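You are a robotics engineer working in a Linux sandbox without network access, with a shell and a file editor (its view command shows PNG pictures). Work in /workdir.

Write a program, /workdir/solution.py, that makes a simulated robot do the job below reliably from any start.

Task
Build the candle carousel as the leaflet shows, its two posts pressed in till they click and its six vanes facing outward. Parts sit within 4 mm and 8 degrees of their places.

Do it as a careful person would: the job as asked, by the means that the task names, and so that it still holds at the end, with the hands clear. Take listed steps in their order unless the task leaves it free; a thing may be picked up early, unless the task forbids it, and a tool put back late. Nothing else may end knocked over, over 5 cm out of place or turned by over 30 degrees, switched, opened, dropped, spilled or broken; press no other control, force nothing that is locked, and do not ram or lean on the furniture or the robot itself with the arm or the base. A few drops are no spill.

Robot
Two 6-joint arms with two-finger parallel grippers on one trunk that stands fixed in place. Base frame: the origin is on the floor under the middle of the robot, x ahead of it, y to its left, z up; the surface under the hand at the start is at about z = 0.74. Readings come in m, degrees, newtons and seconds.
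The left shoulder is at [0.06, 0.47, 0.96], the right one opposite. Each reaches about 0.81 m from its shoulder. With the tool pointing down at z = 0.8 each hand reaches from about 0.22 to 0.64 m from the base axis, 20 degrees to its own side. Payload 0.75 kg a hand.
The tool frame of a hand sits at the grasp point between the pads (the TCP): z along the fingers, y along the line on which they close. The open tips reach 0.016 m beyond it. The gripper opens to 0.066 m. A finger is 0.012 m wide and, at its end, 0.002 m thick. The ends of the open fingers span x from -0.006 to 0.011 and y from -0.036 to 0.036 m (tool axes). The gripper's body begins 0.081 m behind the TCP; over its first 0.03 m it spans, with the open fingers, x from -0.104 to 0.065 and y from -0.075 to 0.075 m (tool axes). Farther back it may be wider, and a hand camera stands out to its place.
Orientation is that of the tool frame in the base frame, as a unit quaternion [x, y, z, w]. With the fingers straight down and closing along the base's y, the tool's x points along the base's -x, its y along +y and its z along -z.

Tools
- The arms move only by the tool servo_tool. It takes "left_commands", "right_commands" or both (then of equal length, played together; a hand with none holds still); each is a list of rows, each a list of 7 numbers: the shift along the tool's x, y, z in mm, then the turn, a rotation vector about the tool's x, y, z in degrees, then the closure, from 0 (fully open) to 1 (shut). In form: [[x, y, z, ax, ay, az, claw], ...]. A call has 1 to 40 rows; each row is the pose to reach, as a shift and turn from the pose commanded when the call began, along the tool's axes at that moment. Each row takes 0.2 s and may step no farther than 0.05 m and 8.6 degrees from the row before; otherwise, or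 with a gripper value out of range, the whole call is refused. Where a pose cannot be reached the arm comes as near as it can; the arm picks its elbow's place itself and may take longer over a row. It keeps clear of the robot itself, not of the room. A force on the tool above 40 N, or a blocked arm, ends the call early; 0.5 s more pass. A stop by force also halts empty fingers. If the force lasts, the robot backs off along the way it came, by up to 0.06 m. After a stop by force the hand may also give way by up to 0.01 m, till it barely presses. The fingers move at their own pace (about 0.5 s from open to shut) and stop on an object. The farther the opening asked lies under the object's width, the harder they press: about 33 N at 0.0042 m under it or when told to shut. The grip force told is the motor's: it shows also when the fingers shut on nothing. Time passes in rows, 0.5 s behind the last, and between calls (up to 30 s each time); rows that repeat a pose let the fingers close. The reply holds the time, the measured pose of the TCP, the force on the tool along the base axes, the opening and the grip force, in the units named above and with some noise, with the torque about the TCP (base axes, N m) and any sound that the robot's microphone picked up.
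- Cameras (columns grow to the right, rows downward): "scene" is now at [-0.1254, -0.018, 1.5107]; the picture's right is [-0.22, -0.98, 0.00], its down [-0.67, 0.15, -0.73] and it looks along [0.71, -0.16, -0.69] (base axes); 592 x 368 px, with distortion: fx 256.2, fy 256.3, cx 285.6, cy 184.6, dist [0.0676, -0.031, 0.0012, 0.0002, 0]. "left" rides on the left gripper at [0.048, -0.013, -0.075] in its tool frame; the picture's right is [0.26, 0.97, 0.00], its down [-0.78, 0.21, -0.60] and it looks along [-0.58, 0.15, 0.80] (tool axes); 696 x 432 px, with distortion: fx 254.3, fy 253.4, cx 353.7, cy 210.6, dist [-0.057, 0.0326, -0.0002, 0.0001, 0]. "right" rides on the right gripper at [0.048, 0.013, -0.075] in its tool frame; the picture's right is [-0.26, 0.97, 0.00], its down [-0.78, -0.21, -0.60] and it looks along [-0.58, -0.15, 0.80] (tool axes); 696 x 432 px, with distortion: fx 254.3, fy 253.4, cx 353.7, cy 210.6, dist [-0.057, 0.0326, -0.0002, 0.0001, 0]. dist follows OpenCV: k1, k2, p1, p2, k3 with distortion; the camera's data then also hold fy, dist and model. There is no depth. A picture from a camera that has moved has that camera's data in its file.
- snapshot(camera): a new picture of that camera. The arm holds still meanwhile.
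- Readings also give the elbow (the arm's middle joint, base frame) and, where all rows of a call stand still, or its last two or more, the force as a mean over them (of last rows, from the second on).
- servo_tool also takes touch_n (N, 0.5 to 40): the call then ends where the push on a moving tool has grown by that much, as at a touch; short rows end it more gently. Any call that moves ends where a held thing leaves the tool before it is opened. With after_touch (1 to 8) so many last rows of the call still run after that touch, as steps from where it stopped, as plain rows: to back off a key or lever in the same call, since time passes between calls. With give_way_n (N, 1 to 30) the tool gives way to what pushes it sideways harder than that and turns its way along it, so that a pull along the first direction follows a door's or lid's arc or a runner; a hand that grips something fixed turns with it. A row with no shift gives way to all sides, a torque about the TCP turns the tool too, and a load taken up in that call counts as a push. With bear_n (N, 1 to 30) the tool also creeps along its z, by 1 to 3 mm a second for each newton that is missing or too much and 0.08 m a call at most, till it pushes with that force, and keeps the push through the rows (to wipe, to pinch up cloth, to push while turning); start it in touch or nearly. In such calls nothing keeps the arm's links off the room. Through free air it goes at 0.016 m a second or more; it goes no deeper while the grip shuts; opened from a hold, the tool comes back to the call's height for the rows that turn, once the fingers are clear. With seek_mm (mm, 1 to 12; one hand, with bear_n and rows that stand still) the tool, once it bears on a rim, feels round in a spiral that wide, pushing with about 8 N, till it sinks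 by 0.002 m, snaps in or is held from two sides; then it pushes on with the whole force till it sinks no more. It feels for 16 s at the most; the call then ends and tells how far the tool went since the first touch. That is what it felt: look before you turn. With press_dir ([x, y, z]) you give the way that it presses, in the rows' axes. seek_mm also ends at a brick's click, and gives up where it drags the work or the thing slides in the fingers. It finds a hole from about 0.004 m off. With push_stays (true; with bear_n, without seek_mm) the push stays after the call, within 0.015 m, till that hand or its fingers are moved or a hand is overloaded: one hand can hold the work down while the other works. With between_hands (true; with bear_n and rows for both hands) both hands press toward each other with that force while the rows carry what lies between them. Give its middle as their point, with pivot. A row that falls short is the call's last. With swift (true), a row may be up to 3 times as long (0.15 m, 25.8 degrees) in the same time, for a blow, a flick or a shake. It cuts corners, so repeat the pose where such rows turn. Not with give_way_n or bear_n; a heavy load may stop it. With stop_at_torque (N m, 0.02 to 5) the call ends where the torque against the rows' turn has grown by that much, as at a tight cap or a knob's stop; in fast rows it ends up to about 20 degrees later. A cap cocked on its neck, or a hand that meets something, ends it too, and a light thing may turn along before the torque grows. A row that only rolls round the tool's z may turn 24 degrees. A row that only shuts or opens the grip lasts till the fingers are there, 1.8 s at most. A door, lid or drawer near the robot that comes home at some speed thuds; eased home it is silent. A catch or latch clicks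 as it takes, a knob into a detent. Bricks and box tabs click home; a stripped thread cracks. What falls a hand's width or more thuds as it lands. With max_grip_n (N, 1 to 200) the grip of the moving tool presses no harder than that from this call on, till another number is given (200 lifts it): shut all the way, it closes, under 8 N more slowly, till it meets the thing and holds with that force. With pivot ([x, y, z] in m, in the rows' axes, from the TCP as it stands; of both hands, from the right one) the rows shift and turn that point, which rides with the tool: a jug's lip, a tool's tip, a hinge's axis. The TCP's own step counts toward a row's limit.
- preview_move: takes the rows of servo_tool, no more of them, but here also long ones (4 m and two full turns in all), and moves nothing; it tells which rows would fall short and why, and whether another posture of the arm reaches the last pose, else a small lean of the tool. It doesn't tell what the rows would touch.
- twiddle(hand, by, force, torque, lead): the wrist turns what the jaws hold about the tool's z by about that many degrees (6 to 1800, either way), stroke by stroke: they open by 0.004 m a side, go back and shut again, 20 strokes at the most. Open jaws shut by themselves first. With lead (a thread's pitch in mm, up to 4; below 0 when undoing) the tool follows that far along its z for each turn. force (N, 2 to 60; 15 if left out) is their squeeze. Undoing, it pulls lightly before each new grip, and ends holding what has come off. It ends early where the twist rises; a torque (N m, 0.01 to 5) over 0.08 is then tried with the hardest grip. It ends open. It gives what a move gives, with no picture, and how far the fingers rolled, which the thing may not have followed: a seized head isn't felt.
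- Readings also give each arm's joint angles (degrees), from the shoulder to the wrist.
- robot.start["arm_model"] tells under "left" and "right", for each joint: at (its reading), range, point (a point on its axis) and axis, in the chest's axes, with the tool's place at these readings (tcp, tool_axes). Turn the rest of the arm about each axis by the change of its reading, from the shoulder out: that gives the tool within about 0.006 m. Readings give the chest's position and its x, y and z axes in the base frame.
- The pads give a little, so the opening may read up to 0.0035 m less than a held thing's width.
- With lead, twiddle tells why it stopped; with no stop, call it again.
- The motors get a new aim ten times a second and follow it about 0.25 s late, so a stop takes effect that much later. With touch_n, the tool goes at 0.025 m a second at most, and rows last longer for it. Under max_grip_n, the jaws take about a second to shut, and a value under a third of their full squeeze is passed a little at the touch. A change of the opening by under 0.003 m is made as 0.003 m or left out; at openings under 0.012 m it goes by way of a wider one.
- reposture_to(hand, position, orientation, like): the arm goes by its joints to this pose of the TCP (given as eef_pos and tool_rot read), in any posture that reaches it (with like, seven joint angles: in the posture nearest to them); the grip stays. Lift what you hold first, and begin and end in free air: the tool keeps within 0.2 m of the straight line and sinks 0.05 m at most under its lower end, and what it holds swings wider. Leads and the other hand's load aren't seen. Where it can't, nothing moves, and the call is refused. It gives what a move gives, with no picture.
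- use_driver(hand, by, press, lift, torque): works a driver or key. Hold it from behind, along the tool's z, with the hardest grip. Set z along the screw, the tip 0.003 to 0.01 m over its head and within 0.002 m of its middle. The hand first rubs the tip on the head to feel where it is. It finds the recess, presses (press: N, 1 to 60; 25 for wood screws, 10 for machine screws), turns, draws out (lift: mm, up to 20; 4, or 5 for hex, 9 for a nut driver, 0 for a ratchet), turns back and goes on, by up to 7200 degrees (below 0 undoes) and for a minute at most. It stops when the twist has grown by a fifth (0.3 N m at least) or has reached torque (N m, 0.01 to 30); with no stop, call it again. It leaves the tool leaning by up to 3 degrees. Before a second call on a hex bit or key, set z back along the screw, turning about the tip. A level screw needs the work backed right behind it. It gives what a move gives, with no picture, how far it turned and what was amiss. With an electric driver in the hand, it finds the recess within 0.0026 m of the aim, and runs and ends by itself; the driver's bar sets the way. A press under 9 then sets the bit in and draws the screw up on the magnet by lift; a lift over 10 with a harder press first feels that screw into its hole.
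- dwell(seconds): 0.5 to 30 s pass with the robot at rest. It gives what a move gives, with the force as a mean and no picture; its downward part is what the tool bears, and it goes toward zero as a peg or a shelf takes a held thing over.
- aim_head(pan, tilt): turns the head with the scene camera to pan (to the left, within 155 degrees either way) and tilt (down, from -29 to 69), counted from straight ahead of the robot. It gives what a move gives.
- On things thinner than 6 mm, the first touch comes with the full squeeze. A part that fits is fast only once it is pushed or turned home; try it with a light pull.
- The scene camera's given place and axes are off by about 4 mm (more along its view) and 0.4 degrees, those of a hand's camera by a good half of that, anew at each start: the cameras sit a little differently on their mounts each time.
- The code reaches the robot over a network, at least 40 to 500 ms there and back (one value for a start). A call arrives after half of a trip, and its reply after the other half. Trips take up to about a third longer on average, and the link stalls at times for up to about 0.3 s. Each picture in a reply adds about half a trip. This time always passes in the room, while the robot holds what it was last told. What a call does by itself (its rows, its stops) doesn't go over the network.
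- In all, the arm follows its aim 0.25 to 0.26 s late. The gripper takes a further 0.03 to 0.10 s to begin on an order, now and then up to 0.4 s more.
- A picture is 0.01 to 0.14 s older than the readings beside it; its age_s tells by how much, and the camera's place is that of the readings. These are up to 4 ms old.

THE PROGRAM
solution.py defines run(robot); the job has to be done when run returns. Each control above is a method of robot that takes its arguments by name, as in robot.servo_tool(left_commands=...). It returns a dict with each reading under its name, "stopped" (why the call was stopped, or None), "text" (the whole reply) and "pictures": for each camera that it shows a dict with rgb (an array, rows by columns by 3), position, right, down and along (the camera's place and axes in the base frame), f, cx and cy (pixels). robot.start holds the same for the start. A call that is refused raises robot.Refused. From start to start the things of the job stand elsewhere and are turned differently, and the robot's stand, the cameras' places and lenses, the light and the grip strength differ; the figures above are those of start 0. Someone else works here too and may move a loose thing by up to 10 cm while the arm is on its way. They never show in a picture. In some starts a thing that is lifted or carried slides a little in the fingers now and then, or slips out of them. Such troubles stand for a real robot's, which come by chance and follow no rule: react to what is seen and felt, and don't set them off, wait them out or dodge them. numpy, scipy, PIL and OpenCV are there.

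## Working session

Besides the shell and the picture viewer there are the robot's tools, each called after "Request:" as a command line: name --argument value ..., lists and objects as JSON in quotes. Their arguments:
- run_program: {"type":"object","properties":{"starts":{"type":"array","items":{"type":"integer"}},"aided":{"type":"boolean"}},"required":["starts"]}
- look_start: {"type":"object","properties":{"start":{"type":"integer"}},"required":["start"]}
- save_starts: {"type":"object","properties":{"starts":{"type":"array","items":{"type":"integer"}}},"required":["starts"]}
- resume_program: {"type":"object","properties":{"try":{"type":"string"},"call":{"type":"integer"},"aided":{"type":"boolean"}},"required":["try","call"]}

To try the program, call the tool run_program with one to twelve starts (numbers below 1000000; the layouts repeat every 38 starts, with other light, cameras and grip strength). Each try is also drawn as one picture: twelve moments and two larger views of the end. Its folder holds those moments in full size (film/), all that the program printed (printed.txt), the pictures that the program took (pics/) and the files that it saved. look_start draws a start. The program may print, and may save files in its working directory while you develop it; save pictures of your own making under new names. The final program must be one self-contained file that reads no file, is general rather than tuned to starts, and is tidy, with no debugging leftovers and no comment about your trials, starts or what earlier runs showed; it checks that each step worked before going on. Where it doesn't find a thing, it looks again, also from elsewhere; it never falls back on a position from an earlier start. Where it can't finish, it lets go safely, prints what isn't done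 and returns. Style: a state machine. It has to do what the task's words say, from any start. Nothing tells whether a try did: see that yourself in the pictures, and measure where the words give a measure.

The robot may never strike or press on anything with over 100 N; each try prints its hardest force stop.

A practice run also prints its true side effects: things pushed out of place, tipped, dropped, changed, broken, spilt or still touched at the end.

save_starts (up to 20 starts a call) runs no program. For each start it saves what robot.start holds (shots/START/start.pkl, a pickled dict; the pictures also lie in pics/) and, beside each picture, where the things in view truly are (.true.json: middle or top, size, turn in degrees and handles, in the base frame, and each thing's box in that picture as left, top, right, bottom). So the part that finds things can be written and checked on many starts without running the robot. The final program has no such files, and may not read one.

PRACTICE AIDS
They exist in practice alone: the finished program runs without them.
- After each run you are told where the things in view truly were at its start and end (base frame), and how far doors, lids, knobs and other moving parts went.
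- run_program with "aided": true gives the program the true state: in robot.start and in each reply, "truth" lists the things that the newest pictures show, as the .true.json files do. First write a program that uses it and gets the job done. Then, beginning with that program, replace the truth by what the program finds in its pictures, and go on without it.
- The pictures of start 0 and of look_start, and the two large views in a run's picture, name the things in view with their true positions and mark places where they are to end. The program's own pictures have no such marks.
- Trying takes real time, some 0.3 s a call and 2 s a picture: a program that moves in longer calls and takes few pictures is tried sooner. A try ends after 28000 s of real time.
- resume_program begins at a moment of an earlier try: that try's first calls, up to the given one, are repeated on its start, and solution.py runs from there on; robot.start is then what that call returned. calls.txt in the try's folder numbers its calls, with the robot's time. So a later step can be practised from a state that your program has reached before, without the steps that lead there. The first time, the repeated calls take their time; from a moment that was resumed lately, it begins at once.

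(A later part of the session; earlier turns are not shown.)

```bash
cd /workdir; cat src/h_hands.py
```

```text
# ----------------------------------------------------------------------------- what the hands can do

RISE = 0.03 * Z
HANDOVER = 3.0  # what passing a part to the other hand costs, beside awkward postures and narrow room
SQUEEZE = collections.defaultdict(lambda: 200, tealight=10)
ANY_WAY = Rotation.from_quat(np.random.default_rng(0).normal(size=(1200, 4))).as_matrix()


def one_grasp(T, width):
    return Grasp(T[None], np.array([width]), np.zeros(1), np.ones(1, bool))


class Hands(Workshop):
    """The skills that the job is made of; each raises Trouble where it sees that it has not worked."""

    def clicks(self):
        return sum(arm.clicks for arm in self.arms)

    def lose(self, part, why):
        """Forgets where a part is, so that it will be looked for, first where it was last."""
        self.carry()
        self.parts.remove(part)
        self.lost.append(part)
        for arm in self.arms:
            arm.held = None if arm.held is part else arm.held
        for rider in self.riders(part):
            rider.parent = rider.seat = None
        raise Trouble(f"a {part.kind} {why}")

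    def widest(self, T, width, part, more=()):
        """How far the fingers may open round a part."""
        openings = np.minimum(width + np.array([1, 1.5, 2, 2.5]) * PLAY, FULL_OPENING)
        room = hand_room(np.array([T] * 4), openings, self.things(part) + list(more), 6 * MM)
        return openings[max(np.sum(np.cumprod(room > 5 * MM)) - 1, 0)]

    def reopen(self, arm, opening):
        """Changes an empty hand's opening, after taking it to where its fingers have room for that."""
        sweep = np.linspace(arm.opening, opening, 8)
        for make_room in (self.retreat, self.retreat, self.park):
            if hand_room(np.array([arm.tool()] * 8), sweep, self.things() + arm.other.bodies(), 8 * MM).min() < 6 * MM:
                make_room(arm)
        arm.grip(opening)

    def sight(self, arm, part, least):
        """Sees where the part that a hand is heading for lies now."""
        view = self.shoot(arm)
        if part.seat:
            self.survey([view], [part.parent] if part.parent.kind in PERIODS else ())
        self.carry()
        hold = holding((2.5, 2.5, 2.5 if part is arm.other.held else 1), 4, lever=part.T[:3, :3] @ part.shape.middle)
        merit, count = self.refit([part], [view], [hold], (8, 6, 4, 3, 2, 2))[0]
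        note(f"  sees {part.kind}", gap(part.T, part.prior) / U, "%.2f %d" % (merit, count))
        if merit < least and count > 12 and not part.seat and part is not arm.other.held:
            self.lose(part, "is not where it was")

    def approach(self, arm, part, G, within):
        """Brings the hand to the pose G on a part, steering by its camera."""
        planned = arm.venture = part.T @ G

        def goal():
            kept = shifted(planned, apply(part.T @ G, TIP) - apply(planned, TIP))
            return kept if strain(arm.solve(part.T @ G)) > strain(arm.solve(kept)) + 1 else part.T @ G

        self.travel(arm, arm.solve(backed(planned)))
        self.sight(arm, part, 0.45)
        for attempt in range(4):
            for _ in range(3):
                arm.line(backed(goal(), 0.012), speed=0.2)
                note("  at 12", gap(inv(goal()) @ arm.tool(), pose(p=-0.012 * Z))[:3] / MM)
                if norm((inv(goal()) @ arm.tool())[:2, 3]) < 3.5 * MM:
                    break
                arm.line(backed(goal(), 0.028))
            arm.line(goal(), speed=0.2)
            arm.relax()
            self.sight(arm, part, 0.35)
            off = apply(inv(goal()) @ arm.tool(), TIP) - TIP
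            note("  at 0", off / MM)
            if np.all(np.abs(off) < np.array(within) * MM * (1 + attempt / 4)):
                return
            arm.line(backed(goal(), 0.028))
        raise Trouble(f"the {arm.side} hand does not get to a {part.kind}")

    def close_on(self, arm, part, G, width):
        """Takes a part with the grasp G, and gives its pose in the tool frame."""
        self.reopen(arm, self.widest(part.T @ G, width, part, arm.other.bodies()))
        self.approach(arm, part, G, (2.2, 1.6 if part.seat else 2.2, 2.2))
        arm.grip(0, SQUEEZE[part.kind])
        note("  closed", arm.opening, gap(arm.tool(), part.T @ G) / U)
        if not -5.5 * MM < arm.opening - width < 3 * MM:
            self.let_go(arm, width, part)
            if not part.seat and part is not arm.other.held:
                self.lose(part, "escaped the fingers")
            raise Trouble(f"the fingers missed a {part.kind}")
        off = gap(inv(part.T @ G) @ arm.tool() @ pose(p=TIP), pose(p=TIP)) * [1, 0, 1, 0, 1, 0]
        return inv(G @ nudged(pose(p=TIP), off) @ pose(p=-TIP))

    def let_go(self, arm, width, part, pause=False):
        """Opens and draws back; with `pause` the fingers first fence the part in, so that it does not roll off."""
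        arm.relax()
        self.carry()
        arm.held, T = None, arm.tool()
        if pause:
            arm.grip(width + 4 * MM)
            self.robot.dwell(seconds=1.5)
        arm.grip(self.widest(T, width, part, arm.other.bodies()))
        arm.line(backed(T, 0.012), backed(T), speed=0.2)

    def lift(self, arm, least):
        """Draws the held part straight up till it is clear of whatever it stands in or is threaded on."""
        self.carry()
        part, rises = arm.held, np.outer(np.arange(least, 0.07, 0.01), Z)
        room = clearance(part.shape, shifted(part.T, rises), self.things(part), 9 * MM)
        arm.line(shifted(arm.tool(), rises[np.argmax(room > 8 * MM)]), speed=0.15)

    def retreat(self, arm):
        """Takes a hand that is close to something a little way off, where it has the most room."""
        if arm_room(arm, arm.q[None], arm.opening, self.obstacles(arm), 0.015, arm.held)[0] > 0.014:
            return
        T = arm.tool()
        ways = unit(np.array([Z - T[:3, 2], -T[:3, 2], Z, *(0.6 * COMPASS + Z - T[:3, 2])]))
        T = shifted(T, ways[:, None] * np.array([[0.008], [0.018], [0.03]]))
        q = arm.solve(T)
        room = np.full(q.shape[:2], -1.0)
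        on = np.abs(q - arm.q).max(2) < 30 * DEG
        room[on] = arm_room(arm, q[on], arm.opening, self.obstacles(arm), 0.015, arm.held)
        best = np.argmax(room.sum(1) - 1e-4 * np.arange(len(ways)))
        if room[best, -1] > 2 * MM:
            arm.line(T[best, -1], speed=0.15)

    def free_spots(self, radius, *without):
        """Places on the mat that have room for something and that both arms can reach, the best first."""
        spots = grid((0.09, 0.015), (0.3, 0.015), (0, 1)) - X * 0.08
        spots = spots[spots[:, 0] > MAT[0] * MM + 0.02 + radius / 2]
        room = np.min([body.shape.distance(apply(inv(body.T), spots + Z * 0.01), 0.1)
                       for body in (Body(KIT_ITEMS, np.eye(4)), *self.parts) if body not in without], 0)
        far = np.max([norm(spots - arm.stand[:3, 3]) for arm in self.arms], 0)
        return spots[np.argsort(self.whim(10 * far + 80 * np.maximum(radius + 0.02 - room, 0)))[:12]]

    def shed(self, arm):
        """Lets go, just above the mat, of a part that cannot be laid down in a known way."""
        part, R = arm.held, euler("ZY", *(grid((180, 30), (45, 15)) * DEG).T) @ DOWN
        height = np.maximum(-((apply(part.grasp, part.shape.corners) - TIP) @ R[:, 2].T).min(0), 0.015)
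        T = pose(R, self.free_spots(0.05, part)[:, None] + np.outer(height, Z) - R @ TIP).reshape(-1, 4, 4)
        cost = reaching(arm, T, one_grasp(np.eye(4), 0.04), 0.05 * Z, self.things(part))[0]
        T = T[np.argmin(cost + np.linspace(0, 1, len(T)) + 30 * T[:, 2, 3])]
        self.park(arm.other)
        self.travel(arm, arm.solve(shifted(T, 0.05 * Z)))
        arm.line(T, speed=0.15)
        self.let_go(arm, part.width + PLAY, part)
        self.lose(part, "had to be left on the mat")

    def check_grip(self, arm):
        if arm.opening < 1.5 * MM and arm.held.width > 5 * MM:
            self.lose(arm.held, "slipped from the fingers")

    def made_out(self, arm, views):
        """Sees how the held part lies in the fingers, and tells whether that is clear."""
        self.check_grip(arm)
        before = arm.held.grasp
        merit = self.feel(arm, views)
        if self.state != "build_in": note("  holds %.2f" % merit, arm.opening, apply(inv(arm.held.grasp), TIP) / MM, inv(arm.held.grasp)[:3, 2])
        self.slid = (gap(arm.held.grasp, before) / U).round(1), round(merit, 2)
        return merit > (0.38 if arm.opening > arm.held.width - 6 * MM else 0.6)

    def check_hold(self, *arms):
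        """Looks at the part in the first arm's hand, with the cameras of all of them."""
        if not self.made_out(arms[0], [self.shoot(arm) for arm in arms]):
            raise Trouble(f"a {arms[0].held.kind} cannot be made out in the fingers")

    def pick(self, arm, part, G, width):
        self.park(arm.other)
        part.grasp, part.width = self.close_on(arm, part, G, width), width
        arm.held, part.parent, part.seat, part.clicked, part.failures = part, None, None, False, 0
        self.lift(arm, RISE[2])
        self.check_hold(arm)

    def hand_over(self, giver, G, width):
        """Passes the held part to the other hand, which takes it with the grasp G."""
        part, taker = giver.held, giver.other
        middle = self.deck.T[1, 3]
        places = [(x, middle + y, z) for x in (-0.14, -0.08) for y in (-0.1, 0, 0.1) for z in (0.13, 0.2, 0.27)]
        T = pose(ANY_WAY, np.array(places)[:, None] - ANY_WAY @ part.shape.middle).reshape(-1, 4, 4)
        q = np.array([giver.solve(T @ inv(part.grasp)), giver.solve(backed(T @ inv(part.grasp))),
                      taker.solve(T @ G), taker.solve(backed(T @ G))])
        cost = self.whim(strain(q).sum(0) / 2 + 4 * T[:, 2, 3] + 0.1 * norm(q[0] - giver.q))
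        few = np.argsort(np.nan_to_num(cost, nan=np.inf))[:min(np.isfinite(cost).sum(), 400)]
        for arm, postures in zip((giver, giver, taker, taker), q):
            few = few[arm_room(arm, postures[few], width + PLAY, self.things(part), 0.03, arm.held) > 0.025]
        if not len(few):
            raise Trouble(f"the hands find no place to pass a {part.kind}")
        note("meet", cost[few[0]], T[few[0], :3, 3] / MM, q[0, few[0]] / DEG, q[2, few[0]] / DEG)
        self.park(taker)
        self.travel(giver, q[0, few[0]])
        giver.relax()
        self.check_hold(giver)
        grasp = self.close_on(taker, part, G, width)
        giver.held, taker.held, given = None, part, part.width
        part.grasp, part.width, part.failures = grasp, width, 0
        self.let_go(giver, given, part)
        self.check_hold(taker, giver)
        self.park(giver)

    def resting_places(self, part):
        """Poses in which a part would lie free and steady on the mat, the best first."""
        R = attitudes(part.kind)
        height = R[:, 2] @ part.shape.middle - (part.shape.corners @ R[:, 2].T).min(0)
        R = R[height < height.min() + 1.5 * MM] if part.kind != "rotor" else R[R[:, 2, 2] > 0.85]
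        R = (R[:, None] @ SYMMETRY[part.kind][:, :3, :3]).reshape(-1, 3, 3)
        R = R[self.chance.permutation(len(R))[:300]]
        lying = pose(R, -R @ part.shape.middle * [1, 1, 0] - np.outer((part.shape.corners @ R[:, 2].T).min(0), Z))
        T = shifted(lying, self.free_spots(part.shape.radius, part)[:, None] + 1 * MM * Z).reshape(-1, 4, 4)
        others = [Body(KIT_ITEMS, np.eye(4)), *(other for other in self.parts if other is not part)]
        on_mat = apply(T, part.shape.corners)[..., 0].min(1) > (MAT[0] + 15) * MM
        return T[on_mat][clearance(part.shape, T[on_mat], others, 0.012) > 0.01]

    def lay_down(self, arm):
        """Puts the held part on the mat, where it has room and both hands can reach it; tells whether it could."""
        part, places = arm.held, self.resting_places(arm.held)
        for height in np.array([0, 2, 4, 7]) * MM:
            T = shifted(places, height * Z)
            cost = reaching(arm, T, one_grasp(inv(part.grasp), part.width), RISE, self.things(part))[0]
            if cost.min(initial=np.inf) < 8:
                break
        else:
            return False
        goal = T[np.argmin(cost + np.linspace(0, 1, len(T)))]
        self.park(arm.other)
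        self.travel(arm, arm.solve(shifted(goal, RISE) @ inv(part.grasp)))
        self.check_hold(arm)
        arm.line(shifted(goal, 6 * MM * Z) @ inv(part.grasp), speed=0.15)
        for _ in range(3):
            self.carry()
            if part.T[2, 3] - goal[2, 3] > 0.5 * MM:
                arm.sink(-Z * (part.T[2, 3] - goal[2, 3] + 2.5 * MM))
        self.let_go(arm, part.width, part, pause=True)
        self.confirm(part, [self.shoot(arm)])
        return True

    def confirm(self, part, views, watched=()):
        """Sees where a part has come to rest."""
        hold = holding(3, 5, lever=part.T[:3, :3] @ part.shape.middle)
        self.survey(views, watched)
        merit, count = self.refit([part], views, [hold], (8, 6, 4, 3, 2, 2))[0]
        note(f"  rests", gap(part.T, part.prior) / U, "%.2f %d" % (merit, count), part.T[:3, 3] / MM, part.T[:3, 2] / DEG, "base", self.base_merit, gap(self.base.T, np.eye(4)) / U)
        if merit < 0.35 and count > 12:
            self.lose(part, "did not stay where it was put")

    def watch(self, arm, marks, more=()):
        """Brings the other hand's camera to where it sees some points, and gives the arms that look."""
        q = self.vantage(arm.other, marks, (arm.tool() @ arm.lens())[:3, 3], more)
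        if q is None:
            return [arm]
        self.travel(arm.other, q)
        arm.other.relax()
        return [arm, arm.other]

    def measure(self, arm, eyes, watched):
        """Sees how the held part, and what it is to go on, now lie."""
        views = [self.shoot(eye) for eye in eyes[::-1]]
        self.survey(views, watched)
        if not self.made_out(arm, views):
            raise Trouble(f"a {arm.held.kind} cannot be made out in the fingers")
        self.slid += ((gap(self.base.T, np.eye(4)) / U)[[0, 1, 5]].round(1), *(np.r_[part.T[:2, 2], yaw_of(part.T)].round(3) / DEG for part in watched))

    def enter(self, arm, look, mouth):
        """Pecks till the held part has gone in, with a look from above the hole before each try.

        `mouth` gives the part's pose where it just begins to go in, its leading point, and how high it may rise.
        """
        part = arm.held

        def off():
            """How far the part is above the mouth, and beside it."""
            self.carry()
            T, point, _ = mouth()
            miss = apply(part.T - T, point)
            return miss @ T[:3, 2], miss - T[:3, 2] * (miss @ T[:3, 2])

        for _ in range(12 if part.kind == "bridge" else 7):
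            up, headroom = mouth()[0][:3, 2], mouth()[2]
            if off()[0] < headroom - 2.5 * MM:
                arm.line(shifted(arm.tool(), up * (headroom - off()[0])), speed=0.15)
                arm.relax()
            look()
            note("  above", np.r_[off()[1][:2], off()[0]] / MM, *self.slid)
            T, _, headroom = mouth()
            T, up = T @ inv(part.grasp), T[:3, 2]
            if norm(off()[1]) > 0.02 or hand_room(T[None], arm.opening, self.things(part), 2 * MM) < -1 * MM:
                raise Trouble(f"the place for a {part.kind} has moved")
            for _ in range(2 if headroom > 7 * MM else 0):
                arm.peck(shifted(T, 4.5 * MM * up), 6.5 * MM * up, learning=True)
                note("  peck", 0, 3.5, np.r_[off()[1][:2], off()[0]] / MM)
                if norm(off()[1]) < 1.2 * MM:
                    break
            arm.peck(shifted(T, -3.5 * MM * up), 9.5 * MM * up, learning=False)
            if off()[0] < -0.8 * MM:
                look()
            level, aside = off()
            note("  peck", 0, -3.5, np.r_[aside[:2], level] / MM, *self.slid)
            for _ in range(2):
                if -2.5 * MM < level < -0.8 * MM and norm(aside) < 3 * MM:
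                    arm.sink(-4 * MM * up - 0.5 * aside, -1.5 * up)
                    look()
                    level, aside = off()
                    note("    coax", np.r_[aside[:2], level] / MM, *self.slid)
            if level <= -2.5 * MM and norm(aside) < 4.5 * MM:
                return
        raise Trouble(f"a {part.kind} does not find its way in")

    def push_home(self, arm, look, home, within):
        """Slides the held part down till it is home or goes no farther, and tells how far above home it is."""
        part, last = arm.held, np.inf
        for force in (0, 2, 3, 4, 5, 6):
            self.carry()
            up, miss = home()[:3, 2], gap(part.T, home())
            above = miss[:3] @ up
            if above < within or (last - above < 0.5 * MM and above < within + 1 * MM):
                break
            last = above
            twist = about(part.T[:3, 3], turn(-0.7 * miss[3:] * (norm(miss[3:]) > 2 * DEG) * (part.kind == "vane")))
            arm.sink(-0.5 * miss[:3] - up * (0.5 * above + 1.5 * MM), -force * up, twist)
            look()
            note("  push", (part.T[:3, 3] - home()[:3, 3]) / MM, gap(part.T, home())[3:] / DEG, *self.slid)
        return (part.T - home())[:3, 3] @ up

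    def press(self, post):
        """Presses on the top of a post that stands in its hole, with shut fingers, till it clicks."""
        tilts = np.arange(-40, 41, 8) * DEG
        axes = turn(Y, tilts) @ DOWN
        touching = TIP + np.outer(np.clip(-tilts / (16 * DEG), -1, 1), X * 4 * MM)  # the tips' lowest part
        hover = pose(axes, Z * (post.shape.high[2] + 4 * MM) - (axes @ touching[..., None])[..., 0])
        ways = Grasp(hover, np.zeros(len(hover)), 2 * tilts ** 2, None)
        costs = self.whim(np.array([reaching(arm, post.T @ TURNS, ways, -0.008 * Z, self.things(post))
                                    + ways.cost[:, None] for arm in self.arms]))
        if not np.isfinite(costs.min()):
            raise Trouble("no hand reaches the top of a post")
        a, i, k = np.unravel_index(np.argmin(costs), costs.shape)
        arm, G = self.arms[a], TURNS[k] @ hover[i]
        note("press", arm.side, costs.min(), G[:3, 2])
        self.park(arm.other)
        self.reopen(arm, 0)
        before = self.clicks()
        self.approach(arm, post, G, (1.8, 1.4, 2.5))
        arm.sink(-Z * ((arm.tool() - post.T @ G)[2, 3] + 5 * MM))
        inward = unit((self.base.T - post.T)[:3, 3] * [1, 1, 0])
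        for force in (6, 13, 20, 26, 31, 34):
            off = (arm.tool() - post.T @ G)[:3, 3] + 4 * MM * Z
            if self.clicks() == before and norm(off[:2]) < 5.5 * MM and off[2] > -6 * MM:
                arm.bear(force * (0.04 * inward - Z))
                post.failures += force == 34
                note("  bear", force, (arm.tool() - post.T @ G)[:3, 3] / MM + 4 * Z, arm.reply[arm.side + "_mean force"])
        arm.relax()
        post.clicked = self.clicks() > before
        arm.line(shifted(arm.tool(), 0.03 * Z))
        arm.grip(FULL_OPENING)
        if post.clicked:
            post.local = post.seat.T @ pose(post.local[:3, :3])
            self.survey([self.shoot(arm)], [post])
        else:
            self.confirm(post, [self.shoot(arm)])

    def surroundings(self, parent, *without):
        """What a hand has to keep clear of while the rotor or the hub turns; the hub turns with the rotor."""
        hubs = [part for part in self.parts if part.kind == "hub" and part is not parent and self.riders(part)]
        return self.things(*without) + [Body(SWEEP, hub.T) for hub in hubs]

    def revolve(self, parent, by, shift=np.zeros(3)):
        """Turns the rotor or the hub about its axis, by as much of the angle as a free hand can, and shifts it.

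        The hub is lifted a little meanwhile, so that it does not take the rotor along.
        """
        grasps, spins, rise = GRASPS[parent.kind], SYMMETRY[parent.kind], 5 * MM * Z * (parent.kind == "hub")
        at_first, later = self.surroundings(parent, parent), self.surroundings(parent, parent, *self.riders(parent))
        for share in (1, 0.5, 0.25):
            arc = about(parent.T[:3, 3], turn(parent.T[:3, 2], np.linspace(0, by * share, 7)))
            arc, options = shifted(arc, np.linspace(0, shift, 7)), []
            for arm in (arm for arm in self.arms if not arm.held):
                cost = reaching(arm, parent.T @ spins, grasps, rise, [body for body in at_first if body is not arm.other.held])
                cost = self.whim(cost + (grasps.cost + 2 * ~grasps.firm)[:, None])
                for n in np.argsort(cost, None)[:min(np.isfinite(cost).sum(), 60)]:
                    i, k = np.unravel_index(n, cost.shape)
                    G, width = spins[k] @ grasps.T[i], grasps.width[i]
                    more = reaching(arm, arc[2::2] @ parent.T, one_grasp(G, width), rise,
                                    [body for body in later if body is not arm.other.held]).max()
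                    if np.abs(np.diff(arm.solve(arc @ parent.T @ G), axis=0)).max() < 40 * DEG:
                        options.append((cost[i, k] + more, arm, G, width))
            cost, arm, G, width = min(options, key=lambda option: option[0], default=[np.inf] * 4)
            if np.isfinite(cost):
                break
        else:
            raise Trouble(f"no hand can turn the {parent.kind}")
        note("revolve", parent.kind, by / DEG, share, arm.side, parent.kind, cost, apply(G, TIP) / MM, (parent.T @ G)[:3, 2])
        self.park(arm.other)
        self.close_on(arm, parent, G, width)
        start = arm.tool()
        arm.line(*shifted(arc @ start, rise), shifted(arc[-1] @ start, rise / 5), speed=0.2)
        turned = gap(arm.tool(), start)[3:] @ parent.T[:3, 2]
        parent.local = shifted(parent.local, shift) @ pose(turn(Z, turned))
        self.let_go(arm, width, parent)
        self.survey([self.shoot(arm)], [parent])
        note("  turned", turned / DEG, yaw_of(parent.T) / DEG)

    def nudge(self, parent, by):
        """Turns the rotor or the hub by pushing lightly on a part that rides on it; tells whether a hand has room."""
        options = []
        for rider in self.riders(parent):
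            point, short = PUSHED[rider.kind]
            point = apply(rider.T, np.array(point) * MM)
            way = apply(about(parent.T[:3, 3], turn(Z, by)), point) - point
            T = pose(PUSHING, point - unit(way) * short * MM - PUSHING @ (TIP - 5 * MM * Z))
            T = T[hand_room(T, 0, self.things(), 3 * MM) > 1.5 * MM]
            for arm in self.arms if len(T) else ():
                shut = Grasp(T, np.full(len(T), -PLAY), None, None)
                cost = reaching(arm, np.eye(4)[None], shut, way + 7 * MM * unit(way), self.things(rider))[:, 0]
                cost = self.whim(cost + np.abs(T[:, :3, 1] @ unit(way)))
                options.append((cost.min(), arm, rider, inv(rider.T) @ T[np.argmin(cost)], unit(way)))
        cost, arm, rider, G, way = min(options, key=lambda option: option[0], default=[np.inf] * 5)
        if not np.isfinite(cost):
            return False
        note("revolve", parent.kind, by / DEG, 1, arm.side, "push", cost, apply(G, TIP) / MM, (rider.T @ G)[:3, 2])
        goal = yaw_of(parent.T) + by
        self.park(arm.other)
        self.reopen(arm, 0)
        self.approach(arm, rider, G, (2.5, 2.5, 2.5))
        by, start = wrapped(goal - yaw_of(parent.T), 2 * np.pi), arm.tool()
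        steps, aimed = np.outer(np.arange(0, 0.07, 0.0005), way), about(parent.T[:3, 3], turn(Z, by)) @ rider.T
        touching = clearance(rider.shape, shifted(aimed, -steps), hand_bodies(start, 0)[:2], MM) < 0
        end = shifted(start, steps[np.argmax(touching)])
        for _ in range(16):
            rest = apply(end - arm.tool(), TIP)
            note("  shove", rest / MM)
            if rest @ way < 0.8 * MM:
                break
            arm.sink(unit(rest) * np.clip(0.5 * norm(rest), 1.3 * MM, 8 * MM))
        self.spin(parent, by)
        clear = shifted(arm.tool(), -4 * MM * way)
        arm.line(clear, backed(clear), speed=0.2)
        return True
```

```bash
cd /workdir; sed -n 1,260p src/i_job.py
```

```text
# ----------------------------------------------------------------------------- the job

# A place in the carousel: the kind of part, what it rides on, its pose there and how deep it goes in.
Seat = collections.namedtuple("Seat", "number kind parent T depth")
Goal = collections.namedtuple("Goal", "T cost obstacles spin")
Picking = collections.namedtuple("Picking", "cost part arm grasp G width")
FOOT = np.vstack([TURNS[::4, :3, 0] * r + Z * z for r, z in ((5, 1), (5, 9), (14, 6))]) * MM  # points round a part's foot
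MOST_SETBACKS = 16  # in one step
MOST_STATES = 600   # in the whole job


def seats():
    """The carousel's places, in the leaflet's order."""
    places = [("tealight", "base", (*at, 12), 0, 5) for at in RECESSES]
    places += [("post", "base", (*at, 5.3), 0, 11.7) for at in POST_HOLES[::-1]]
    places += [("rotor", "base", (0, 0, 3), 90, 14)]
    places += [("tree", "rotor", (*at, DISC_TOP - 6.2), 0, 6.2) for at in TREE_HOLES]
    places += [("bridge", "base", (0, 0, 123), 0, 10.8), ("hub", "base", (0, 0, 143), 90, 19)]
    places += [("vane", "hub", turn(Z, spin * DEG) @ (VANE_RING, 0, HUB_TOP - 15.1), spin, 15.1) for spin in range(0, 360, 60)]
    return [Seat(n, kind, parent, pose(turn(Z, spin * DEG), np.array(at) * MM), depth * MM)
            for n, (kind, parent, at, spin, depth) in enumerate(places)]


SEATS = seats()


def top_of(part):
    return apply(part.T, Z * part.shape.high[2])


class Builder(Hands):
    """The state machine: each state is a method that gives the next one."""

    def __init__(self, robot):
        super().__init__(robot)
        self.located = False
        self.kind = None    # of the leaflet's step at hand
        self.target = None  # the seat that the held part is to go in, and its turn there
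        self.turnings = collections.Counter()
        self.state, self.states = "choose", 0

    def built(self, kind):
        return [part for part in self.parts if part.kind == kind and part.seat]

    def loose(self, kind):
        return [part for part in self.parts if part.kind == kind and not part.seat]

    def open_seats(self, kind):
        taken = [part.seat.number for part in self.built(kind)]
        return [seat for seat in SEATS if seat.kind == kind and seat.number not in taken]

    def parent_of(self, seat):
        return self.base if seat.parent == "base" else self.built(seat.parent)[0]

    def home(self, seat):
        return self.parent_of(seat).T @ seat.T

    def holder(self):
        return next((arm for arm in self.arms if arm.held), None)

    def askew(self, kind, T):
        """How far the rotor or the hub is turned from the way the leaflet shows it."""
        return wrapped(yaw_of(T) - yaw_of(self.base.T) - 90 * DEG, PERIODS[kind])

    def drift(self, part):
        """How far the hub stands beside the base's axis, as it does when the posts lean."""
        return (part.T - self.base.T)[:3, 3] * [1, 1, 0] * (part.kind == "hub")

    def crooked(self, spin, shift):
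        """The rotor and the hub, if they bear all their parts and are off by more than some degrees or mm."""
        return [part for kind, riding in (("rotor", "tree"), ("hub", "vane")) for part in self.built(kind)
                if (abs(self.askew(kind, part.T)) > spin * DEG or norm(self.drift(part)) > shift * MM)
                and not self.open_seats(riding)]

    def to_align(self):
        """The rotor or the hub, if it is worth setting straight; less is asked once that has been tried a few times."""
        return next((part for most, limits in ((3, (4, 2.8)), (8, (6, 3.5))) for part in self.crooked(*limits)
                     if self.turnings[part.kind] < most), None)

    def sits(self, part, seat):
        """Whether a part lies in a seat, but for a turn that leaves it looking the same."""
        off = gap(inv(self.home(seat)) @ part.T, np.eye(4))
        if norm(off[:3]) < 0.02: note("  seated", part.kind, off / U)
        above = 7 * MM if part.kind == "post" else 2.8 * MM
        beside = 7 * MM if part.kind in ("bridge", "hub") else 4.5 * MM
        tilt = angle(part.T[:3, 2], self.home(seat)[:3, 2])
        turned = norm(off[3:]) if part.kind == "vane" else 0
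        return norm(off[:2]) < beside and -4 * MM < off[2] < above and tilt < 7 * DEG and turned < 20 * DEG

    def vacant(self, kind):
        """The open seats that are there already."""
        return [seat for seat in self.open_seats(kind) if seat.parent == "base" or self.built(seat.parent)]

    def engage(self, part, seat):
        """Takes the rotor or the hub to be turned so that a seat lies where a part has gone into it."""
        parent = self.parent_of(seat)
        here, there = apply(inv(parent.T), part.T[:3, 3]), seat.T[:3, 3]
        by = wrapped(np.arctan2(here[1], here[0]) - np.arctan2(there[1], there[0]), 2 * np.pi)
        inside = abs(norm(here[:2]) - norm(there[:2])) < 3 * MM and -5 * MM < here[2] - there[2] < seat.depth - 3.5 * MM
        if parent.kind in PERIODS and inside and 5 * DEG < abs(by) < 28 * DEG:
            note("    engaged", by / DEG)
            self.spin(parent, by)

    def attach(self, part, seat):
        part.seat, part.parent = seat, self.parent_of(seat)
        part.local = inv(part.parent.T) @ part.T

    def settle(self, part):
        """Counts a part as built in if it lies in an open seat, and else as loose."""
        part.seat = part.parent = None
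        for seat in self.vacant(part.kind):
            self.engage(part, seat)
            if self.sits(part, seat):
                self.attach(part, seat)
                return True
        return False

    def likely(self, kind):
        """The poses at which a lost part of a kind is looked for first: where it was, and in or half in its seats."""
        last = [part.T for part in self.lost if part.kind == kind]
        return last + [self.home(seat) @ pose(p=Z * height) for seat in self.vacant(kind) if last
                       for height in np.arange(0, seat.depth, 5 * MM)]

    def start_afresh(self):
        self.setbacks = 0
        for arm in self.arms:
            arm.mishaps = []

    def pegs(self, bridge):
        """The mouth where the tilted bridge meets a post, first with its lower end and then with the other."""
        holes = np.c_[POST_HOLES, (0, 0)] * MM
        tops = np.array(sorted(map(top_of, self.built("post")), key=lambda top: -top @ bridge.T[:3, 1]))
        levels = (apply(bridge.T, holes) - tops)[:, 2]
        lower = np.argmin(levels)
        k = lower if levels[lower] > -2.5 * MM else 1 - lower
        along = unit((tops[0] - tops[1]) * [1, 1, 0])
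        R = np.array([np.cross(along, Z), along, Z]).T @ turn(X, (4 if lower else -4) * DEG)
        return pose(R, tops[k] - R @ holes[k]), holes[k], (9 if k == lower else 5) * MM

    def goals(self, part, may_turn):
        """The poses in which a part could be built in next, some of them only after a turn of what it rides on."""
        vacant, like = self.open_seats(part.kind), SYMMETRY[part.kind]
        parent, found = self.parent_of(vacant[0]), []
        for seat in vacant:
            for spin in np.arange(-150, 181, 30) * DEG if may_turn and parent.kind in PERIODS else [0.0]:
                if spin and abs(spin) > PERIODS[parent.kind] / 2 + 31 * DEG and len(vacant) > 1:
                    continue
                T, obstacles = self.home(seat) @ like, self.things(part)
                cost = 1.5 * (np.abs(self.askew(part.kind, T)) > 10 * DEG) if part.kind in PERIODS else np.zeros(len(T))
                if spin:
                    turned, members = about(parent.T[:3, 3], turn(parent.T[:3, 2], spin)), [parent, *self.riders(parent)]
                    obstacles = self.things(part, *members) + [Body(body.shape, turned @ body.T) for body in members]
                    T, cost = turned @ T, cost + 2 + abs(spin) + 0.5 * (abs(self.askew(parent.kind, turned @ parent.T)) > 0.2)
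                found.append((seat, Goal(T, cost, obstacles, spin)))
        return found

    def endings(self, arm, grasps, goals, short=0.0):
        """The cost of each grasp (rows) for each pose of each goal (columns)."""
        return np.hstack([reaching(arm, shifted(goal.T, short * Z), grasps, Z * (seat.depth + 0.02), goal.obstacles, 1.8)
                          + goal.cost for seat, goal in goals])

    def prospects(self, kind, goals):
        """For each arm and grasp, the least cost of getting the part built in, and the goal where it then goes."""
        grasps, pairs = GRASPS[kind], pairings(kind)[0].min(2)
        firm = Grasp(*(values[grasps.firm] for values in grasps))
        cost, where = np.full((2, len(grasps.T)), np.inf), np.zeros((2, len(grasps.T)), int)
        for a, arm in enumerate(self.arms):
            endings = self.whim(self.endings(arm, firm, goals))
            cost[a, grasps.firm], where[a, grasps.firm] = endings.min(1), endings.argmin(1) // len(SYMMETRY[kind])
        cost += grasps.cost
        for _ in range(3):
            passed = HANDOVER + grasps.cost[:, None] + pairs + cost[::-1, None]
            better = passed.min(2) < cost
            where = np.where(better, np.take_along_axis(where[::-1], passed.argmin(2), 1), where)
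            cost = np.minimum(cost, passed.min(2))
        return cost, where

    def taking(self, part, *without):
        """The cost of each arm's grasps on a loose part, at each of its like turns; the fingers may brush the mat."""
        places, obstacles = shifted(part.T, 1.5 * MM * Z) @ SYMMETRY[part.kind], self.things(part, *without)
        return np.array([reaching(arm, places, GRASPS[part.kind], RISE, obstacles) for arm in self.arms])

    def picking(self, part, later):
        """The best way to pick a part up, given what each arm's grasps cost later on."""
        grasps, spins = GRASPS[part.kind], SYMMETRY[part.kind]
        cost = self.whim(self.taking(part) + later[..., None])
        a, i, k = np.unravel_index(np.argmin(cost), cost.shape)
        return Picking(cost[a, i, k], part, a, i, spins[k] @ grasps.T[i], grasps.width[i])

    # ------------------------------------------------------------------------- the states

    def choose(self):
        """Finds what is to be done next."""
        self.carry()
        self.kind = next((kind for kind in COUNTS if self.open_seats(kind)), None)
        if not self.located:
            return "look_round"
        if self.holder():
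            return "deliver" if self.holder().held.kind == self.kind else "set_down"
        if self.lost:
            return "seek"
        if not all(post.clicked for post in self.built("post")):
            return "click"
        if self.kind is None:
            return "inspect"
        if self.kind == "bridge" and self.to_align() and self.setbacks < 3:
            return "align"
        return "fetch" if self.loose(self.kind) else "take_stock"

    def look_round(self):
        for arm in self.arms:
            arm.follow([arm.rest])
        for pan, tilt in ((0, 52), (-10, 46), (10, 56)):
            self.robot.aim_head(pan=pan, tilt=tilt)
            self.located = self.find_kit()
            if self.located:
                return "choose"
        raise Trouble("the mat with the base is not in sight")

    def take_stock(self):
        """Looks over the whole bench for the parts that are not known."""
        views, spots = [], grid((0.24, 0.04), (0.42, 0.04), (0, 1))
        spots = spots[LEAFLET.distance(spots + Z * 0.015, 0.01) > 0]
        for count, distances, least in ((9, (0.22, 0.27), CLEAR), (4, (0.18, 0.24), max(0.5 - 0.03 * self.setbacks, 0.4))):
            for arm in self.arms:
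                self.park(arm.other)
                self.reopen(arm, FULL_OPENING)
                self.tour(arm, spots[spots[:, 1] * SHOULDERS[arm.side][1] > -0.01] + Z * 0.015, distances, count, views)
            kinds = sorted(COUNTS, key=lambda kind: kind not in ("post", "tree", "bridge"))
            if self.search(kinds, views, spots, self.likely, least):
                break
        note([(p.kind, np.rint(p.T[:3, 3] / MM).tolist()) for p in self.parts])
        self.unknown, self.lost, self.kit.shape = [], [], BENCH
        for part in [part for kind in COUNTS for part in self.loose(kind)]:
            self.settle(part)
        if self.open_seats(self.kind) and not self.loose(self.kind):
            raise Trouble(f"a {self.kind} is not found")
        return "choose"

    def seek(self):
        """Looks for a lost part round where it was last seen, and else all over the bench."""
        lost = self.lost[-1]
        near = apply(lost.T, lost.shape.middle) * [1, 1, 0]
        views, spots = [], near + grid((0.12, 0.04), (0.12, 0.04), (0, 1))
        for arm, least in zip(sorted(self.arms, key=lambda arm: norm(arm.stand[:3, 3] - near)), (CLEAR, 0.5)):
            self.park(arm.other)
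            self.reopen(arm, FULL_OPENING)
            self.tour(arm, spots + Z * 0.015, (0.18, 0.24), 4, views)
            self.survey(views, self.built("rotor") + self.built("hub"))
            if self.search([lost.kind], views, spots, self.likely, least):
                note("  found", self.parts[-1].T[:3, 3] / MM, self.parts[-1].T[:3, 2], lost.T[:3, 3] / MM)
                self.lost = [part for part in self.lost if part.kind != lost.kind]
                for part in self.loose(lost.kind):
                    self.settle(part)
                return "choose"
        return "take_stock"

    def fetch(self):
        """Picks up the part that is easiest to build in, or first turns what it is to ride on."""
        parts = self.loose(self.kind)
```

```bash
cd /workdir; sed -n 260,490p src/i_job.py
```

```text
        parts = self.loose(self.kind)
        parts = [part for part in parts if norm((part.T - self.base.T)[:2, 3]) < 0.09] or parts
        goals = self.goals(parts[0], may_turn=True)
        later, where = self.prospects(self.kind, goals)
        later = np.minimum(later, 40 + GRASPS[self.kind].cost)
        best = min((self.picking(part, later) for part in parts), key=lambda picking: picking.cost)
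        note("fetch", self.kind, self.arms[best.arm].side, best.cost, best.part.T[:3, 3] / MM, apply(best.G, TIP) / MM, best.G[:3, 2], (best.part.T @ best.G)[:3, 2])
        if not np.isfinite(best.cost):
            return "make_way"
        seat, goal = goals[where[best.arm, best.grasp]]
        if goal.spin and best.cost < 40:
            self.revolve(self.parent_of(seat), goal.spin)
            return "choose"
        self.pick(self.arms[best.arm], best.part, best.G, best.width)
        return "deliver"

    def make_way(self):
        """Picks up a loose part that keeps the hands from the one that is due, to put it aside."""
        options = [(np.inf, ())]
        for part in self.loose(self.kind):
            near = [other for other in self.parts if not other.seat and other is not part]
            near.sort(key=lambda other: norm((other.T - part.T)[:2, 3]))
            for blockers in (some for n in (1, 2, 4) for some in itertools.combinations(near[:4], n)):
                options.append((self.taking(part, *blockers).min() + 6 * len(blockers), blockers))
        pickings = []
        for blocker in min(options, key=lambda option: option[0])[1]:
            grasps, places = GRASPS[blocker.kind], self.resting_places(blocker)
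            places = places[::1 + len(places) // 60]
            later = [reaching(arm, places, grasps, RISE, self.things(blocker)).min(1, initial=np.inf) for arm in self.arms]
            pickings.append(self.picking(blocker, grasps.cost + later))
        best = min(pickings, key=lambda picking: picking.cost, default=None)
        if best is None or not np.isfinite(best.cost):
            raise Trouble(f"no hand reaches a {self.kind}")
        note("aside", best.part.kind, self.arms[best.arm].side, best.cost, best.part.T[:3, 3] / MM, apply(best.G, TIP) / MM, best.G[:3, 2])
        self.pick(self.arms[best.arm], best.part, best.G, best.width)
        self.setbacks += 1
        return "set_down"

    def set_down(self):
        if not self.lay_down(self.holder()):
            self.shed(self.holder())
        return "choose"

    def deliver(self):
        """Builds the held part in; or has the other hand turn its seat nearer, or take it over; or puts it down."""
        arm = self.holder()
        part, grasps = arm.held, GRASPS[arm.held.kind]
        goals, held = self.goals(part, may_turn=self.setbacks < 6), one_grasp(inv(part.grasp), part.width)
        direct = self.whim(self.endings(arm, held, goals, 2 * MM)[0])
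        direct += np.inf if part.width < 0.005 or part.failures > 2 else 0
        others = pairings(part.kind)[1][None] @ grasps.T[:, None]
        passed = np.full(others.shape[:2], np.inf)
        if direct.min() > HANDOVER and part.kind != "tealight":
            later = self.prospects(part.kind, goals)[0][self.arms.index(arm.other)]
            passed = self.whim(HANDOVER + later[:, None] + meeting(held.T[0], part.width, others, grasps.width[:, None]))
        note("deliver", direct.min(), passed.min())
        if min(direct.min(), passed.min()) > 30:
            self.setbacks += 1
            return "set_down"
        if passed.min() < direct.min():
            i, k = np.unravel_index(np.argmin(passed), passed.shape)
            self.hand_over(arm, others[i, k], grasps.width[i])
            return "deliver"
        n, k = divmod(np.argmin(direct), len(SYMMETRY[part.kind]))
        seat, goal = goals[n]
        if goal.spin:
            self.setbacks += 1
            self.revolve(self.parent_of(seat), goal.spin)
            return "deliver"
        self.target = seat, SYMMETRY[part.kind][k]
        return "build_in"

    def build_in(self):
        """Brings the held part over its place, threads it in, lets go and sees that it sits."""
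        arm, (seat, spin) = self.holder(), self.target
        part, parent, clicks = arm.held, self.parent_of(seat), self.clicks()
        watched = [parent] if parent.kind in PERIODS else self.built("rotor")
        planned = self.home(seat) @ spin

        def home():
            T = self.home(seat) @ spin
            return pose(aligning(planned[:3, 2], T[:3, 2]) @ planned[:3, :3], T[:3, 3]) if part.kind == "tree" else T

        def mouth():
            on_spindle = part.kind in ("bridge", "hub")
            at = top_of(self.built("rotor")[0]) if on_spindle else apply(home(), Z * seat.depth)
            return pose(home()[:3, :3], at), np.zeros(3), 0.012

        def look():
            self.measure(arm, eyes, watched)
            self.engage(part, seat)

        arm.venture = planned @ inv(part.grasp)
        part.failures += 1
        self.park(arm.other)
        self.travel(arm, arm.solve(mouth()[0] @ pose(p=Z * 0.025) @ inv(part.grasp)))
        arm.line(mouth()[0] @ pose(p=Z * 0.012) @ inv(part.grasp))
        arm.relax()
        marks = apply(mouth()[0], np.vstack([FOOT, np.array(COLOURS[part.kind][1]) * MM]))
        if part.kind == "bridge":
            marks = np.vstack([marks] + [top_of(post) + FOOT[::3] for post in self.built("post")])
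        eyes = self.watch(arm, marks, hand_bodies(arm.venture, arm.opening + PLAY))
        self.enter(arm, look, mouth)
        if part.kind == "bridge":
            watched = self.built("post")
            arm.line(shifted(self.pegs(part)[0], Z * 0.009) @ inv(part.grasp), speed=0.1)
            arm.relax()
            self.enter(arm, look, lambda: self.pegs(part))
        above = self.push_home(arm, look, home, (3 if part.kind == "post" else 1.3) * MM)
        if above > (5 * MM if part.kind == "post" else 3.2 * MM):
            raise Trouble(f"a {part.kind} sticks on its way in")
        self.let_go(arm, part.width, part)
        part.clicked, part.failures = self.clicks() > clicks, 0
        self.attach(part, seat)
        self.confirm(part, [self.shoot(eye) for eye in eyes], watched + [part] * (part.kind in PERIODS))
        if not self.settle(part):
            raise Trouble(f"a {part.kind} does not sit in its place")
        self.start_afresh()
        return "choose"

    def click(self):
        """Presses a post home. One that stays silent under the full force twice stands upside down."""
        post = next(post for post in self.built("post") if not post.clicked)
        self.press(post)
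        if not post.clicked:
            if post.failures > 1:
                post.T, post.seat, post.parent = pose(post.T[:3, :3] @ turn(X, np.pi), top_of(post)), None, None
            raise Trouble("a post did not click")
        self.start_afresh()
        return "choose"

    def align(self):
        """Sets the rotor or the hub the way the leaflet shows it; once the vanes are in, by pushing it round."""
        part = self.to_align()
        by = -self.askew(part.kind, part.T)
        self.turnings[part.kind] += 1
        pushing = self.built("vane") and norm(self.drift(part)) < 2.8 * MM
        if not (pushing and self.nudge(part, np.clip(by, -32 * DEG, 32 * DEG))):
            self.revolve(part, by, -self.drift(part))
        return "choose"

    def inspect(self):
        """Looks at the finished carousel from all round; what has come out of its place is built in again."""
        views, spinning = [], self.built("rotor") + self.built("hub")
        for arm in self.arms:
            self.park(arm.other)
            self.reopen(arm, FULL_OPENING)
            for kind in ("tree", "vane"):
                marks = np.array([apply(part.T, Z * 0.025) for part in self.built(kind)])
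                q = self.vantage(arm, marks, views[-1].T[:3, 3] if views else marks.mean(0) + Z,
                                 [Body(SWEEP, spinning[1].T)])
                if q is not None:
                    self.travel(arm, q)
                    views.append(self.shoot(arm))
        self.survey(views, spinning)
        for part in [part for kind in ("tealight", "tree", "vane") for part in self.built(kind)]:
            self.confirm(part, views)
            if not self.sits(part, part.seat):
                part.seat = part.parent = None
        self.carry()
        note("inspected", [(p.kind, (p.T[:3, 3] / MM).round(1).tolist(), round(yaw_of(p.T) / DEG, 1)) for p in (self.base, *spinning)])
        if any(map(self.open_seats, COUNTS)):
            self.setbacks += 1
            return "choose"
        return "align" if self.to_align() else "wind_up"

    def undone(self):
        missing = [f"{kind} ({len(self.open_seats(kind))} missing)" for kind in COUNTS if self.open_seats(kind)]
        silent = ["post (no click)" for post in self.built("post") if not post.clicked]
        return missing + silent + [f"{part.kind} (not straight)" for part in self.crooked(8, 4)]

    def mend(self):
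        """Gets the hands clear after a trouble, and sees whether a held part is still there."""
        for arm in self.arms:
            arm.relax()
            if arm.held:
                self.check_grip(arm)
            elif arm.claw == 1 and arm.opening > 0.5 * MM:
                arm.grip(arm.opening + PLAY)
        for arm in sorted(self.arms, key=lambda arm: arm.held is not None):
            with contextlib.suppress(Trouble):
                if arm.held and clearance(arm.held.shape, arm.held.T[None], self.things(arm.held), 0.01)[0] < 4 * MM:
                    self.lift(arm, 0.01)
            with contextlib.suppress(Trouble):
                self.retreat(arm)
        arm = self.holder()
        return "examine" if arm and not self.made_out(arm, [self.shoot(arm)]) else "choose"

    def examine(self):
        """Looks at a doubtfully held part in the open, with both cameras."""
        arm = self.holder()
        self.park(arm.other)
        self.park(arm)
        eyes = self.watch(arm, apply(arm.tool(), TIP) + 3 * FOOT - 0.015 * Z)
        if not self.made_out(arm, [self.shoot(eye) for eye in eyes]):
            self.shed(arm)
        return "choose"

    def wind_up(self):
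        """Puts down what is held, takes the hands away and tells what is not done."""
            self.mend()
        for _ in range(3):
                if self.holder():
                    self.set_down()
        for arm in self.arms:
                self.park(arm)
        print("Not done: " + ", ".join(self.undone()) if self.undone() else "The carousel is built.")
        return None

    def run(self):
        while self.state:
            self.states += 1
            for arm in self.arms:
                arm.venture = None
            try:
                self.state = getattr(self, self.state)()
            except Exception as trouble:
                if not isinstance(trouble, Trouble): note(traceback.format_exc())
                print(f"{self.state}: {trouble}")
                for arm in self.arms:
                    arm.mishaps += [] if arm.venture is None else [arm.venture]
                self.setbacks += 1
                self.state = "mend"
            if self.state and (self.setbacks > MOST_SETBACKS or self.states > MOST_STATES):
                self.state = "wind_up"
            checkpoint(self)
```

```bash
cd /workdir; cat src/c_models.py
```

```text
# ----------------------------------------------------------------------------- the kit
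# The world frame lies on the mat under the middle of the base, x toward the leaflet. Sizes in mm.

MAT_HEIGHT = 0.749
MAT = (-200, 359, -350, 350)
MAT_THICK = 9
BASE_TOP = 17
RECESSES = [(x, y) for x in (58.15, -58.15) for y in (40.7, -40.7)]
POST_HOLES = [(0, 72), (0, -72)]
TREE_HOLES = [(29, 0), (-29, 0)]
DISC_TOP = 25.6
VANE_RING = 33
HUB_TOP = 15.2
BLADE = turn(X, 27.8 * DEG)
BLADE_HEIGHT = 26


COUNTS = dict(tealight=4, post=2, rotor=1, tree=2, bridge=1, hub=1, vane=6)
PERIODS = dict(rotor=180 * DEG, hub=60 * DEG)  # the parts that spin, and the turns after which they look the same
RACKED = {  # where the racks hold parts: x, y, z and the turn in degrees
    "post": [(100, 320, 4, 0), (100, 270, 4, 0)],
    "tree": [(100, 215, 9, 0), (100, 165, 9, 0)],
    "rotor": [(-5, 290, 0, 0)],
    "bridge": [(110, -225, 12, 0)],
    "vane": [(x, y, 0.5, spin) for x in (-140, -25) for y in (-150, -215, -280) for spin in (0, 90, 180, 270)],
}


def base_shape():
    s = turned_shape(5, (96.3, 0), (96.3, BASE_TOP))
    for radius, holes in ((20.2, RECESSES), (3.9, POST_HOLES), (2.9, [(0, 0)])):
        for at in holes:
            s.ring(radius, BASE_TOP, at)
    return s


def bench_shape(s):
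    """Adds the racks, the mat and the leaflet to a shape."""
    for x in (-140, -25):
        s.box(x - 12.1, x + 12.1, -305, -125, 0, 15.6)
        for y in (-150, -215, -280):
            s.square(7.2, 15.6, (x, y))
    s.box(84.1, 116.3, 140, 345, 0, 15.5)
    s.box(-35, 25, 250, 330, 0, 17.6)
    for y in (-175, -275):
        s.box(90.3, 130, y - 5.9, y + 5.9, 0, 11.6)
    s.step = 10
    s.box(*MAT, -MAT_THICK, 0)
    s.box(0, 3, -210, 210, 0, 300, R=turn(Y, 30 * DEG), p=(156.9, 0, 5.5))
    return s.done()


def corners(x0, x1, y0, y1, *heights):
    return list(itertools.product((x0, x1), (y0, y1), heights))


def blocks(*solids):
    s = Shape(50)
    for solid in solids:
        s.solid(solid)
    return s.done()


def turned_shape(step, *profile, sharp=26):
    s = Shape(step)
    s.lathe([(0, profile[0][1]), *profile, (0, profile[-1][1])], sharp)
    return s


def rotor_shape():
    s = turned_shape(4, (2.9, 0), (2.9, 18.4), (42.9, 18.4), (42.9, DISC_TOP), (7, DISC_TOP), (7, 99.6), (2.9, 99.6),
                     (2.9, 159.2))
    for at in TREE_HOLES:
        s.ring(2.9, DISC_TOP, at)
    return s


def post_shape():
    grooves = [(r, z + dz) for z in (26.7, 102.3) for r, dz in ((8, -2.5), (6.3, 0), (8, 2.5))]
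    return turned_shape(3, (3.9, 0), (3.9, 11.8), (8, 11.8), *grooves, (8, 117.2), (3.9, 117.2), (3.9, 128.5))


def tree_shape():
    return turned_shape(2, (2.85, 0), (2.85, 6.7), (11.8, 6.7), (11, 17.5), (8.9, 19.8), (9.4, 19.8), (8.4, 30.3),
                        (6.5, 32.5), (7, 32.5), (6, 43), (3.2, 46), (0.3, 52.3), sharp=46)


def bridge_shape():
    s = Shape(4)
    s.box(-12.05, 12.05, -85, 85, 0, 8.8)
    for radius, at in ((3.4, (0, 0)), (4.1, POST_HOLES[0]), (4.1, POST_HOLES[1])):
        s.ring(radius, 8.8, at)
    return s


def hub_shape():
    s = turned_shape(3.5, (42.6, 0), (42.6, HUB_TOP), (9.6, HUB_TOP), (9.6, 33.2), (5.9, 38))
    for spin in np.arange(6) * 60 * DEG:
        s.square(7.3, HUB_TOP, VANE_RING * turn(Z, spin)[:2, 0], spin)
    return s


def vane_shape():
    s = Shape(2.5)
    s.box(-3.4, 3.4, -3.4, 3.4, 0, 15.1, hidden=("top",))
    s.box(-5.75, 5.75, -5.75, 5.75, 15.1, 35)
    half = [(5.75, 5.2), (56.7, 18), (61.6, 17.6), (65.8, 14.6), (68, 10.2)]
    s.prism([(x, -w) for x, w in half] + half[::-1], -1.3, 1.3, BLADE, (0, 0, BLADE_HEIGHT), hidden=(9,))
    return s


SWEEP = turned_shape(20, (104, 14), (104, 38)).done()  # the room that the vanes take as the hub turns
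KIT, BENCH = bench_shape(base_shape()), bench_shape(Shape(5))
KIT_ITEMS = blocks(*(hull.points / MM for hull, _ in KIT.hulls if hull.points[:, 2].max() > 0))
LEAFLET = blocks(corners(157, 340, -212, 212, 0) + corners(307, 340, -212, 212, 265))
ROOM = blocks(corners(-245, 500, -900, 900, -60, -MAT_THICK), corners(-100, 500, -900, -440, -MAT_THICK, 60),
              LEAFLET.corners / MM)           # the table, whatever lies beside the mat, and the leaflet's stand
HAZE = blocks(corners(-245, 300, -450, 450, 0, 165))  # where parts not yet found may stand
SHAPES = {
    "base": base_shape().done(),
    "tealight": turned_shape(3, (18.9, 0), (19, 15.7)).done(),
    "post": post_shape().done(),
    "rotor": rotor_shape().done(),
    "tree": tree_shape().done(),
    "bridge": bridge_shape().done(),
    "hub": hub_shape().done(),
    "vane": vane_shape().done(),
}


# ----------------------------------------------------------------------------- the robot's shape

def finger_shape():
    """The finger on the tool's +y side, shut."""
    cuts = [corners(-3.5, 7.5, 0.2, 2, 16), corners(-10.5, 10.5, 1.4, 9.5, 0), corners(-25.5, 16.5, 4, 26, -35),
            corners(-29, 25, 4.5, 29, -42) + corners(-32, 26, 5, 30, -52) + corners(-28, 21, 5.5, 30, -58),
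            corners(-25, 19, 6, 30, -80)]
    s = Shape(0)
    for s.step, piece in ((2.5, cuts[0] + cuts[1]), (5, cuts[1] + cuts[2]), (10, cuts[2] + cuts[3]),
                          (14, corners(-25, 19, 5.5, 30, -58) + cuts[4])):
        s.solid(piece)
    return s


def mirrored(shape):
    s = Shape(0)
    for hull, step in shape.hulls:
        s.step = step / MM
        s.solid(hull.points * [1, -1, 1] / MM)
    return s


def palm_shape():
    """The rail, the two cameras and the wrist."""
    s = Shape(14)
    s.solid(corners(-34, 20, -77, 77, -78, -106))
    s.solid(corners(15, 64, -27, 27, -69, -93))
    s.solid(corners(-104, -62, -24, 24, -90, -132) + corners(-62, -34, -24, 24, -104, -126))
    s.step = 22
    s.solid(corners(-38, 30, -32, 32, -106, -215))
    return s


FINGERS = finger_shape().done(), mirrored(finger_shape()).done()
PALM = palm_shape().done()
UPPER_ARM = turned_shape(35, (55, 0), (50, 340)).done()
FOREARM = turned_shape(25, (45, -30), (36, 320)).done()
DECK = blocks(corners(-300, 130, -600, 600, 0, 835), corners(-300, 178, -380, 380, 0, 860))
```

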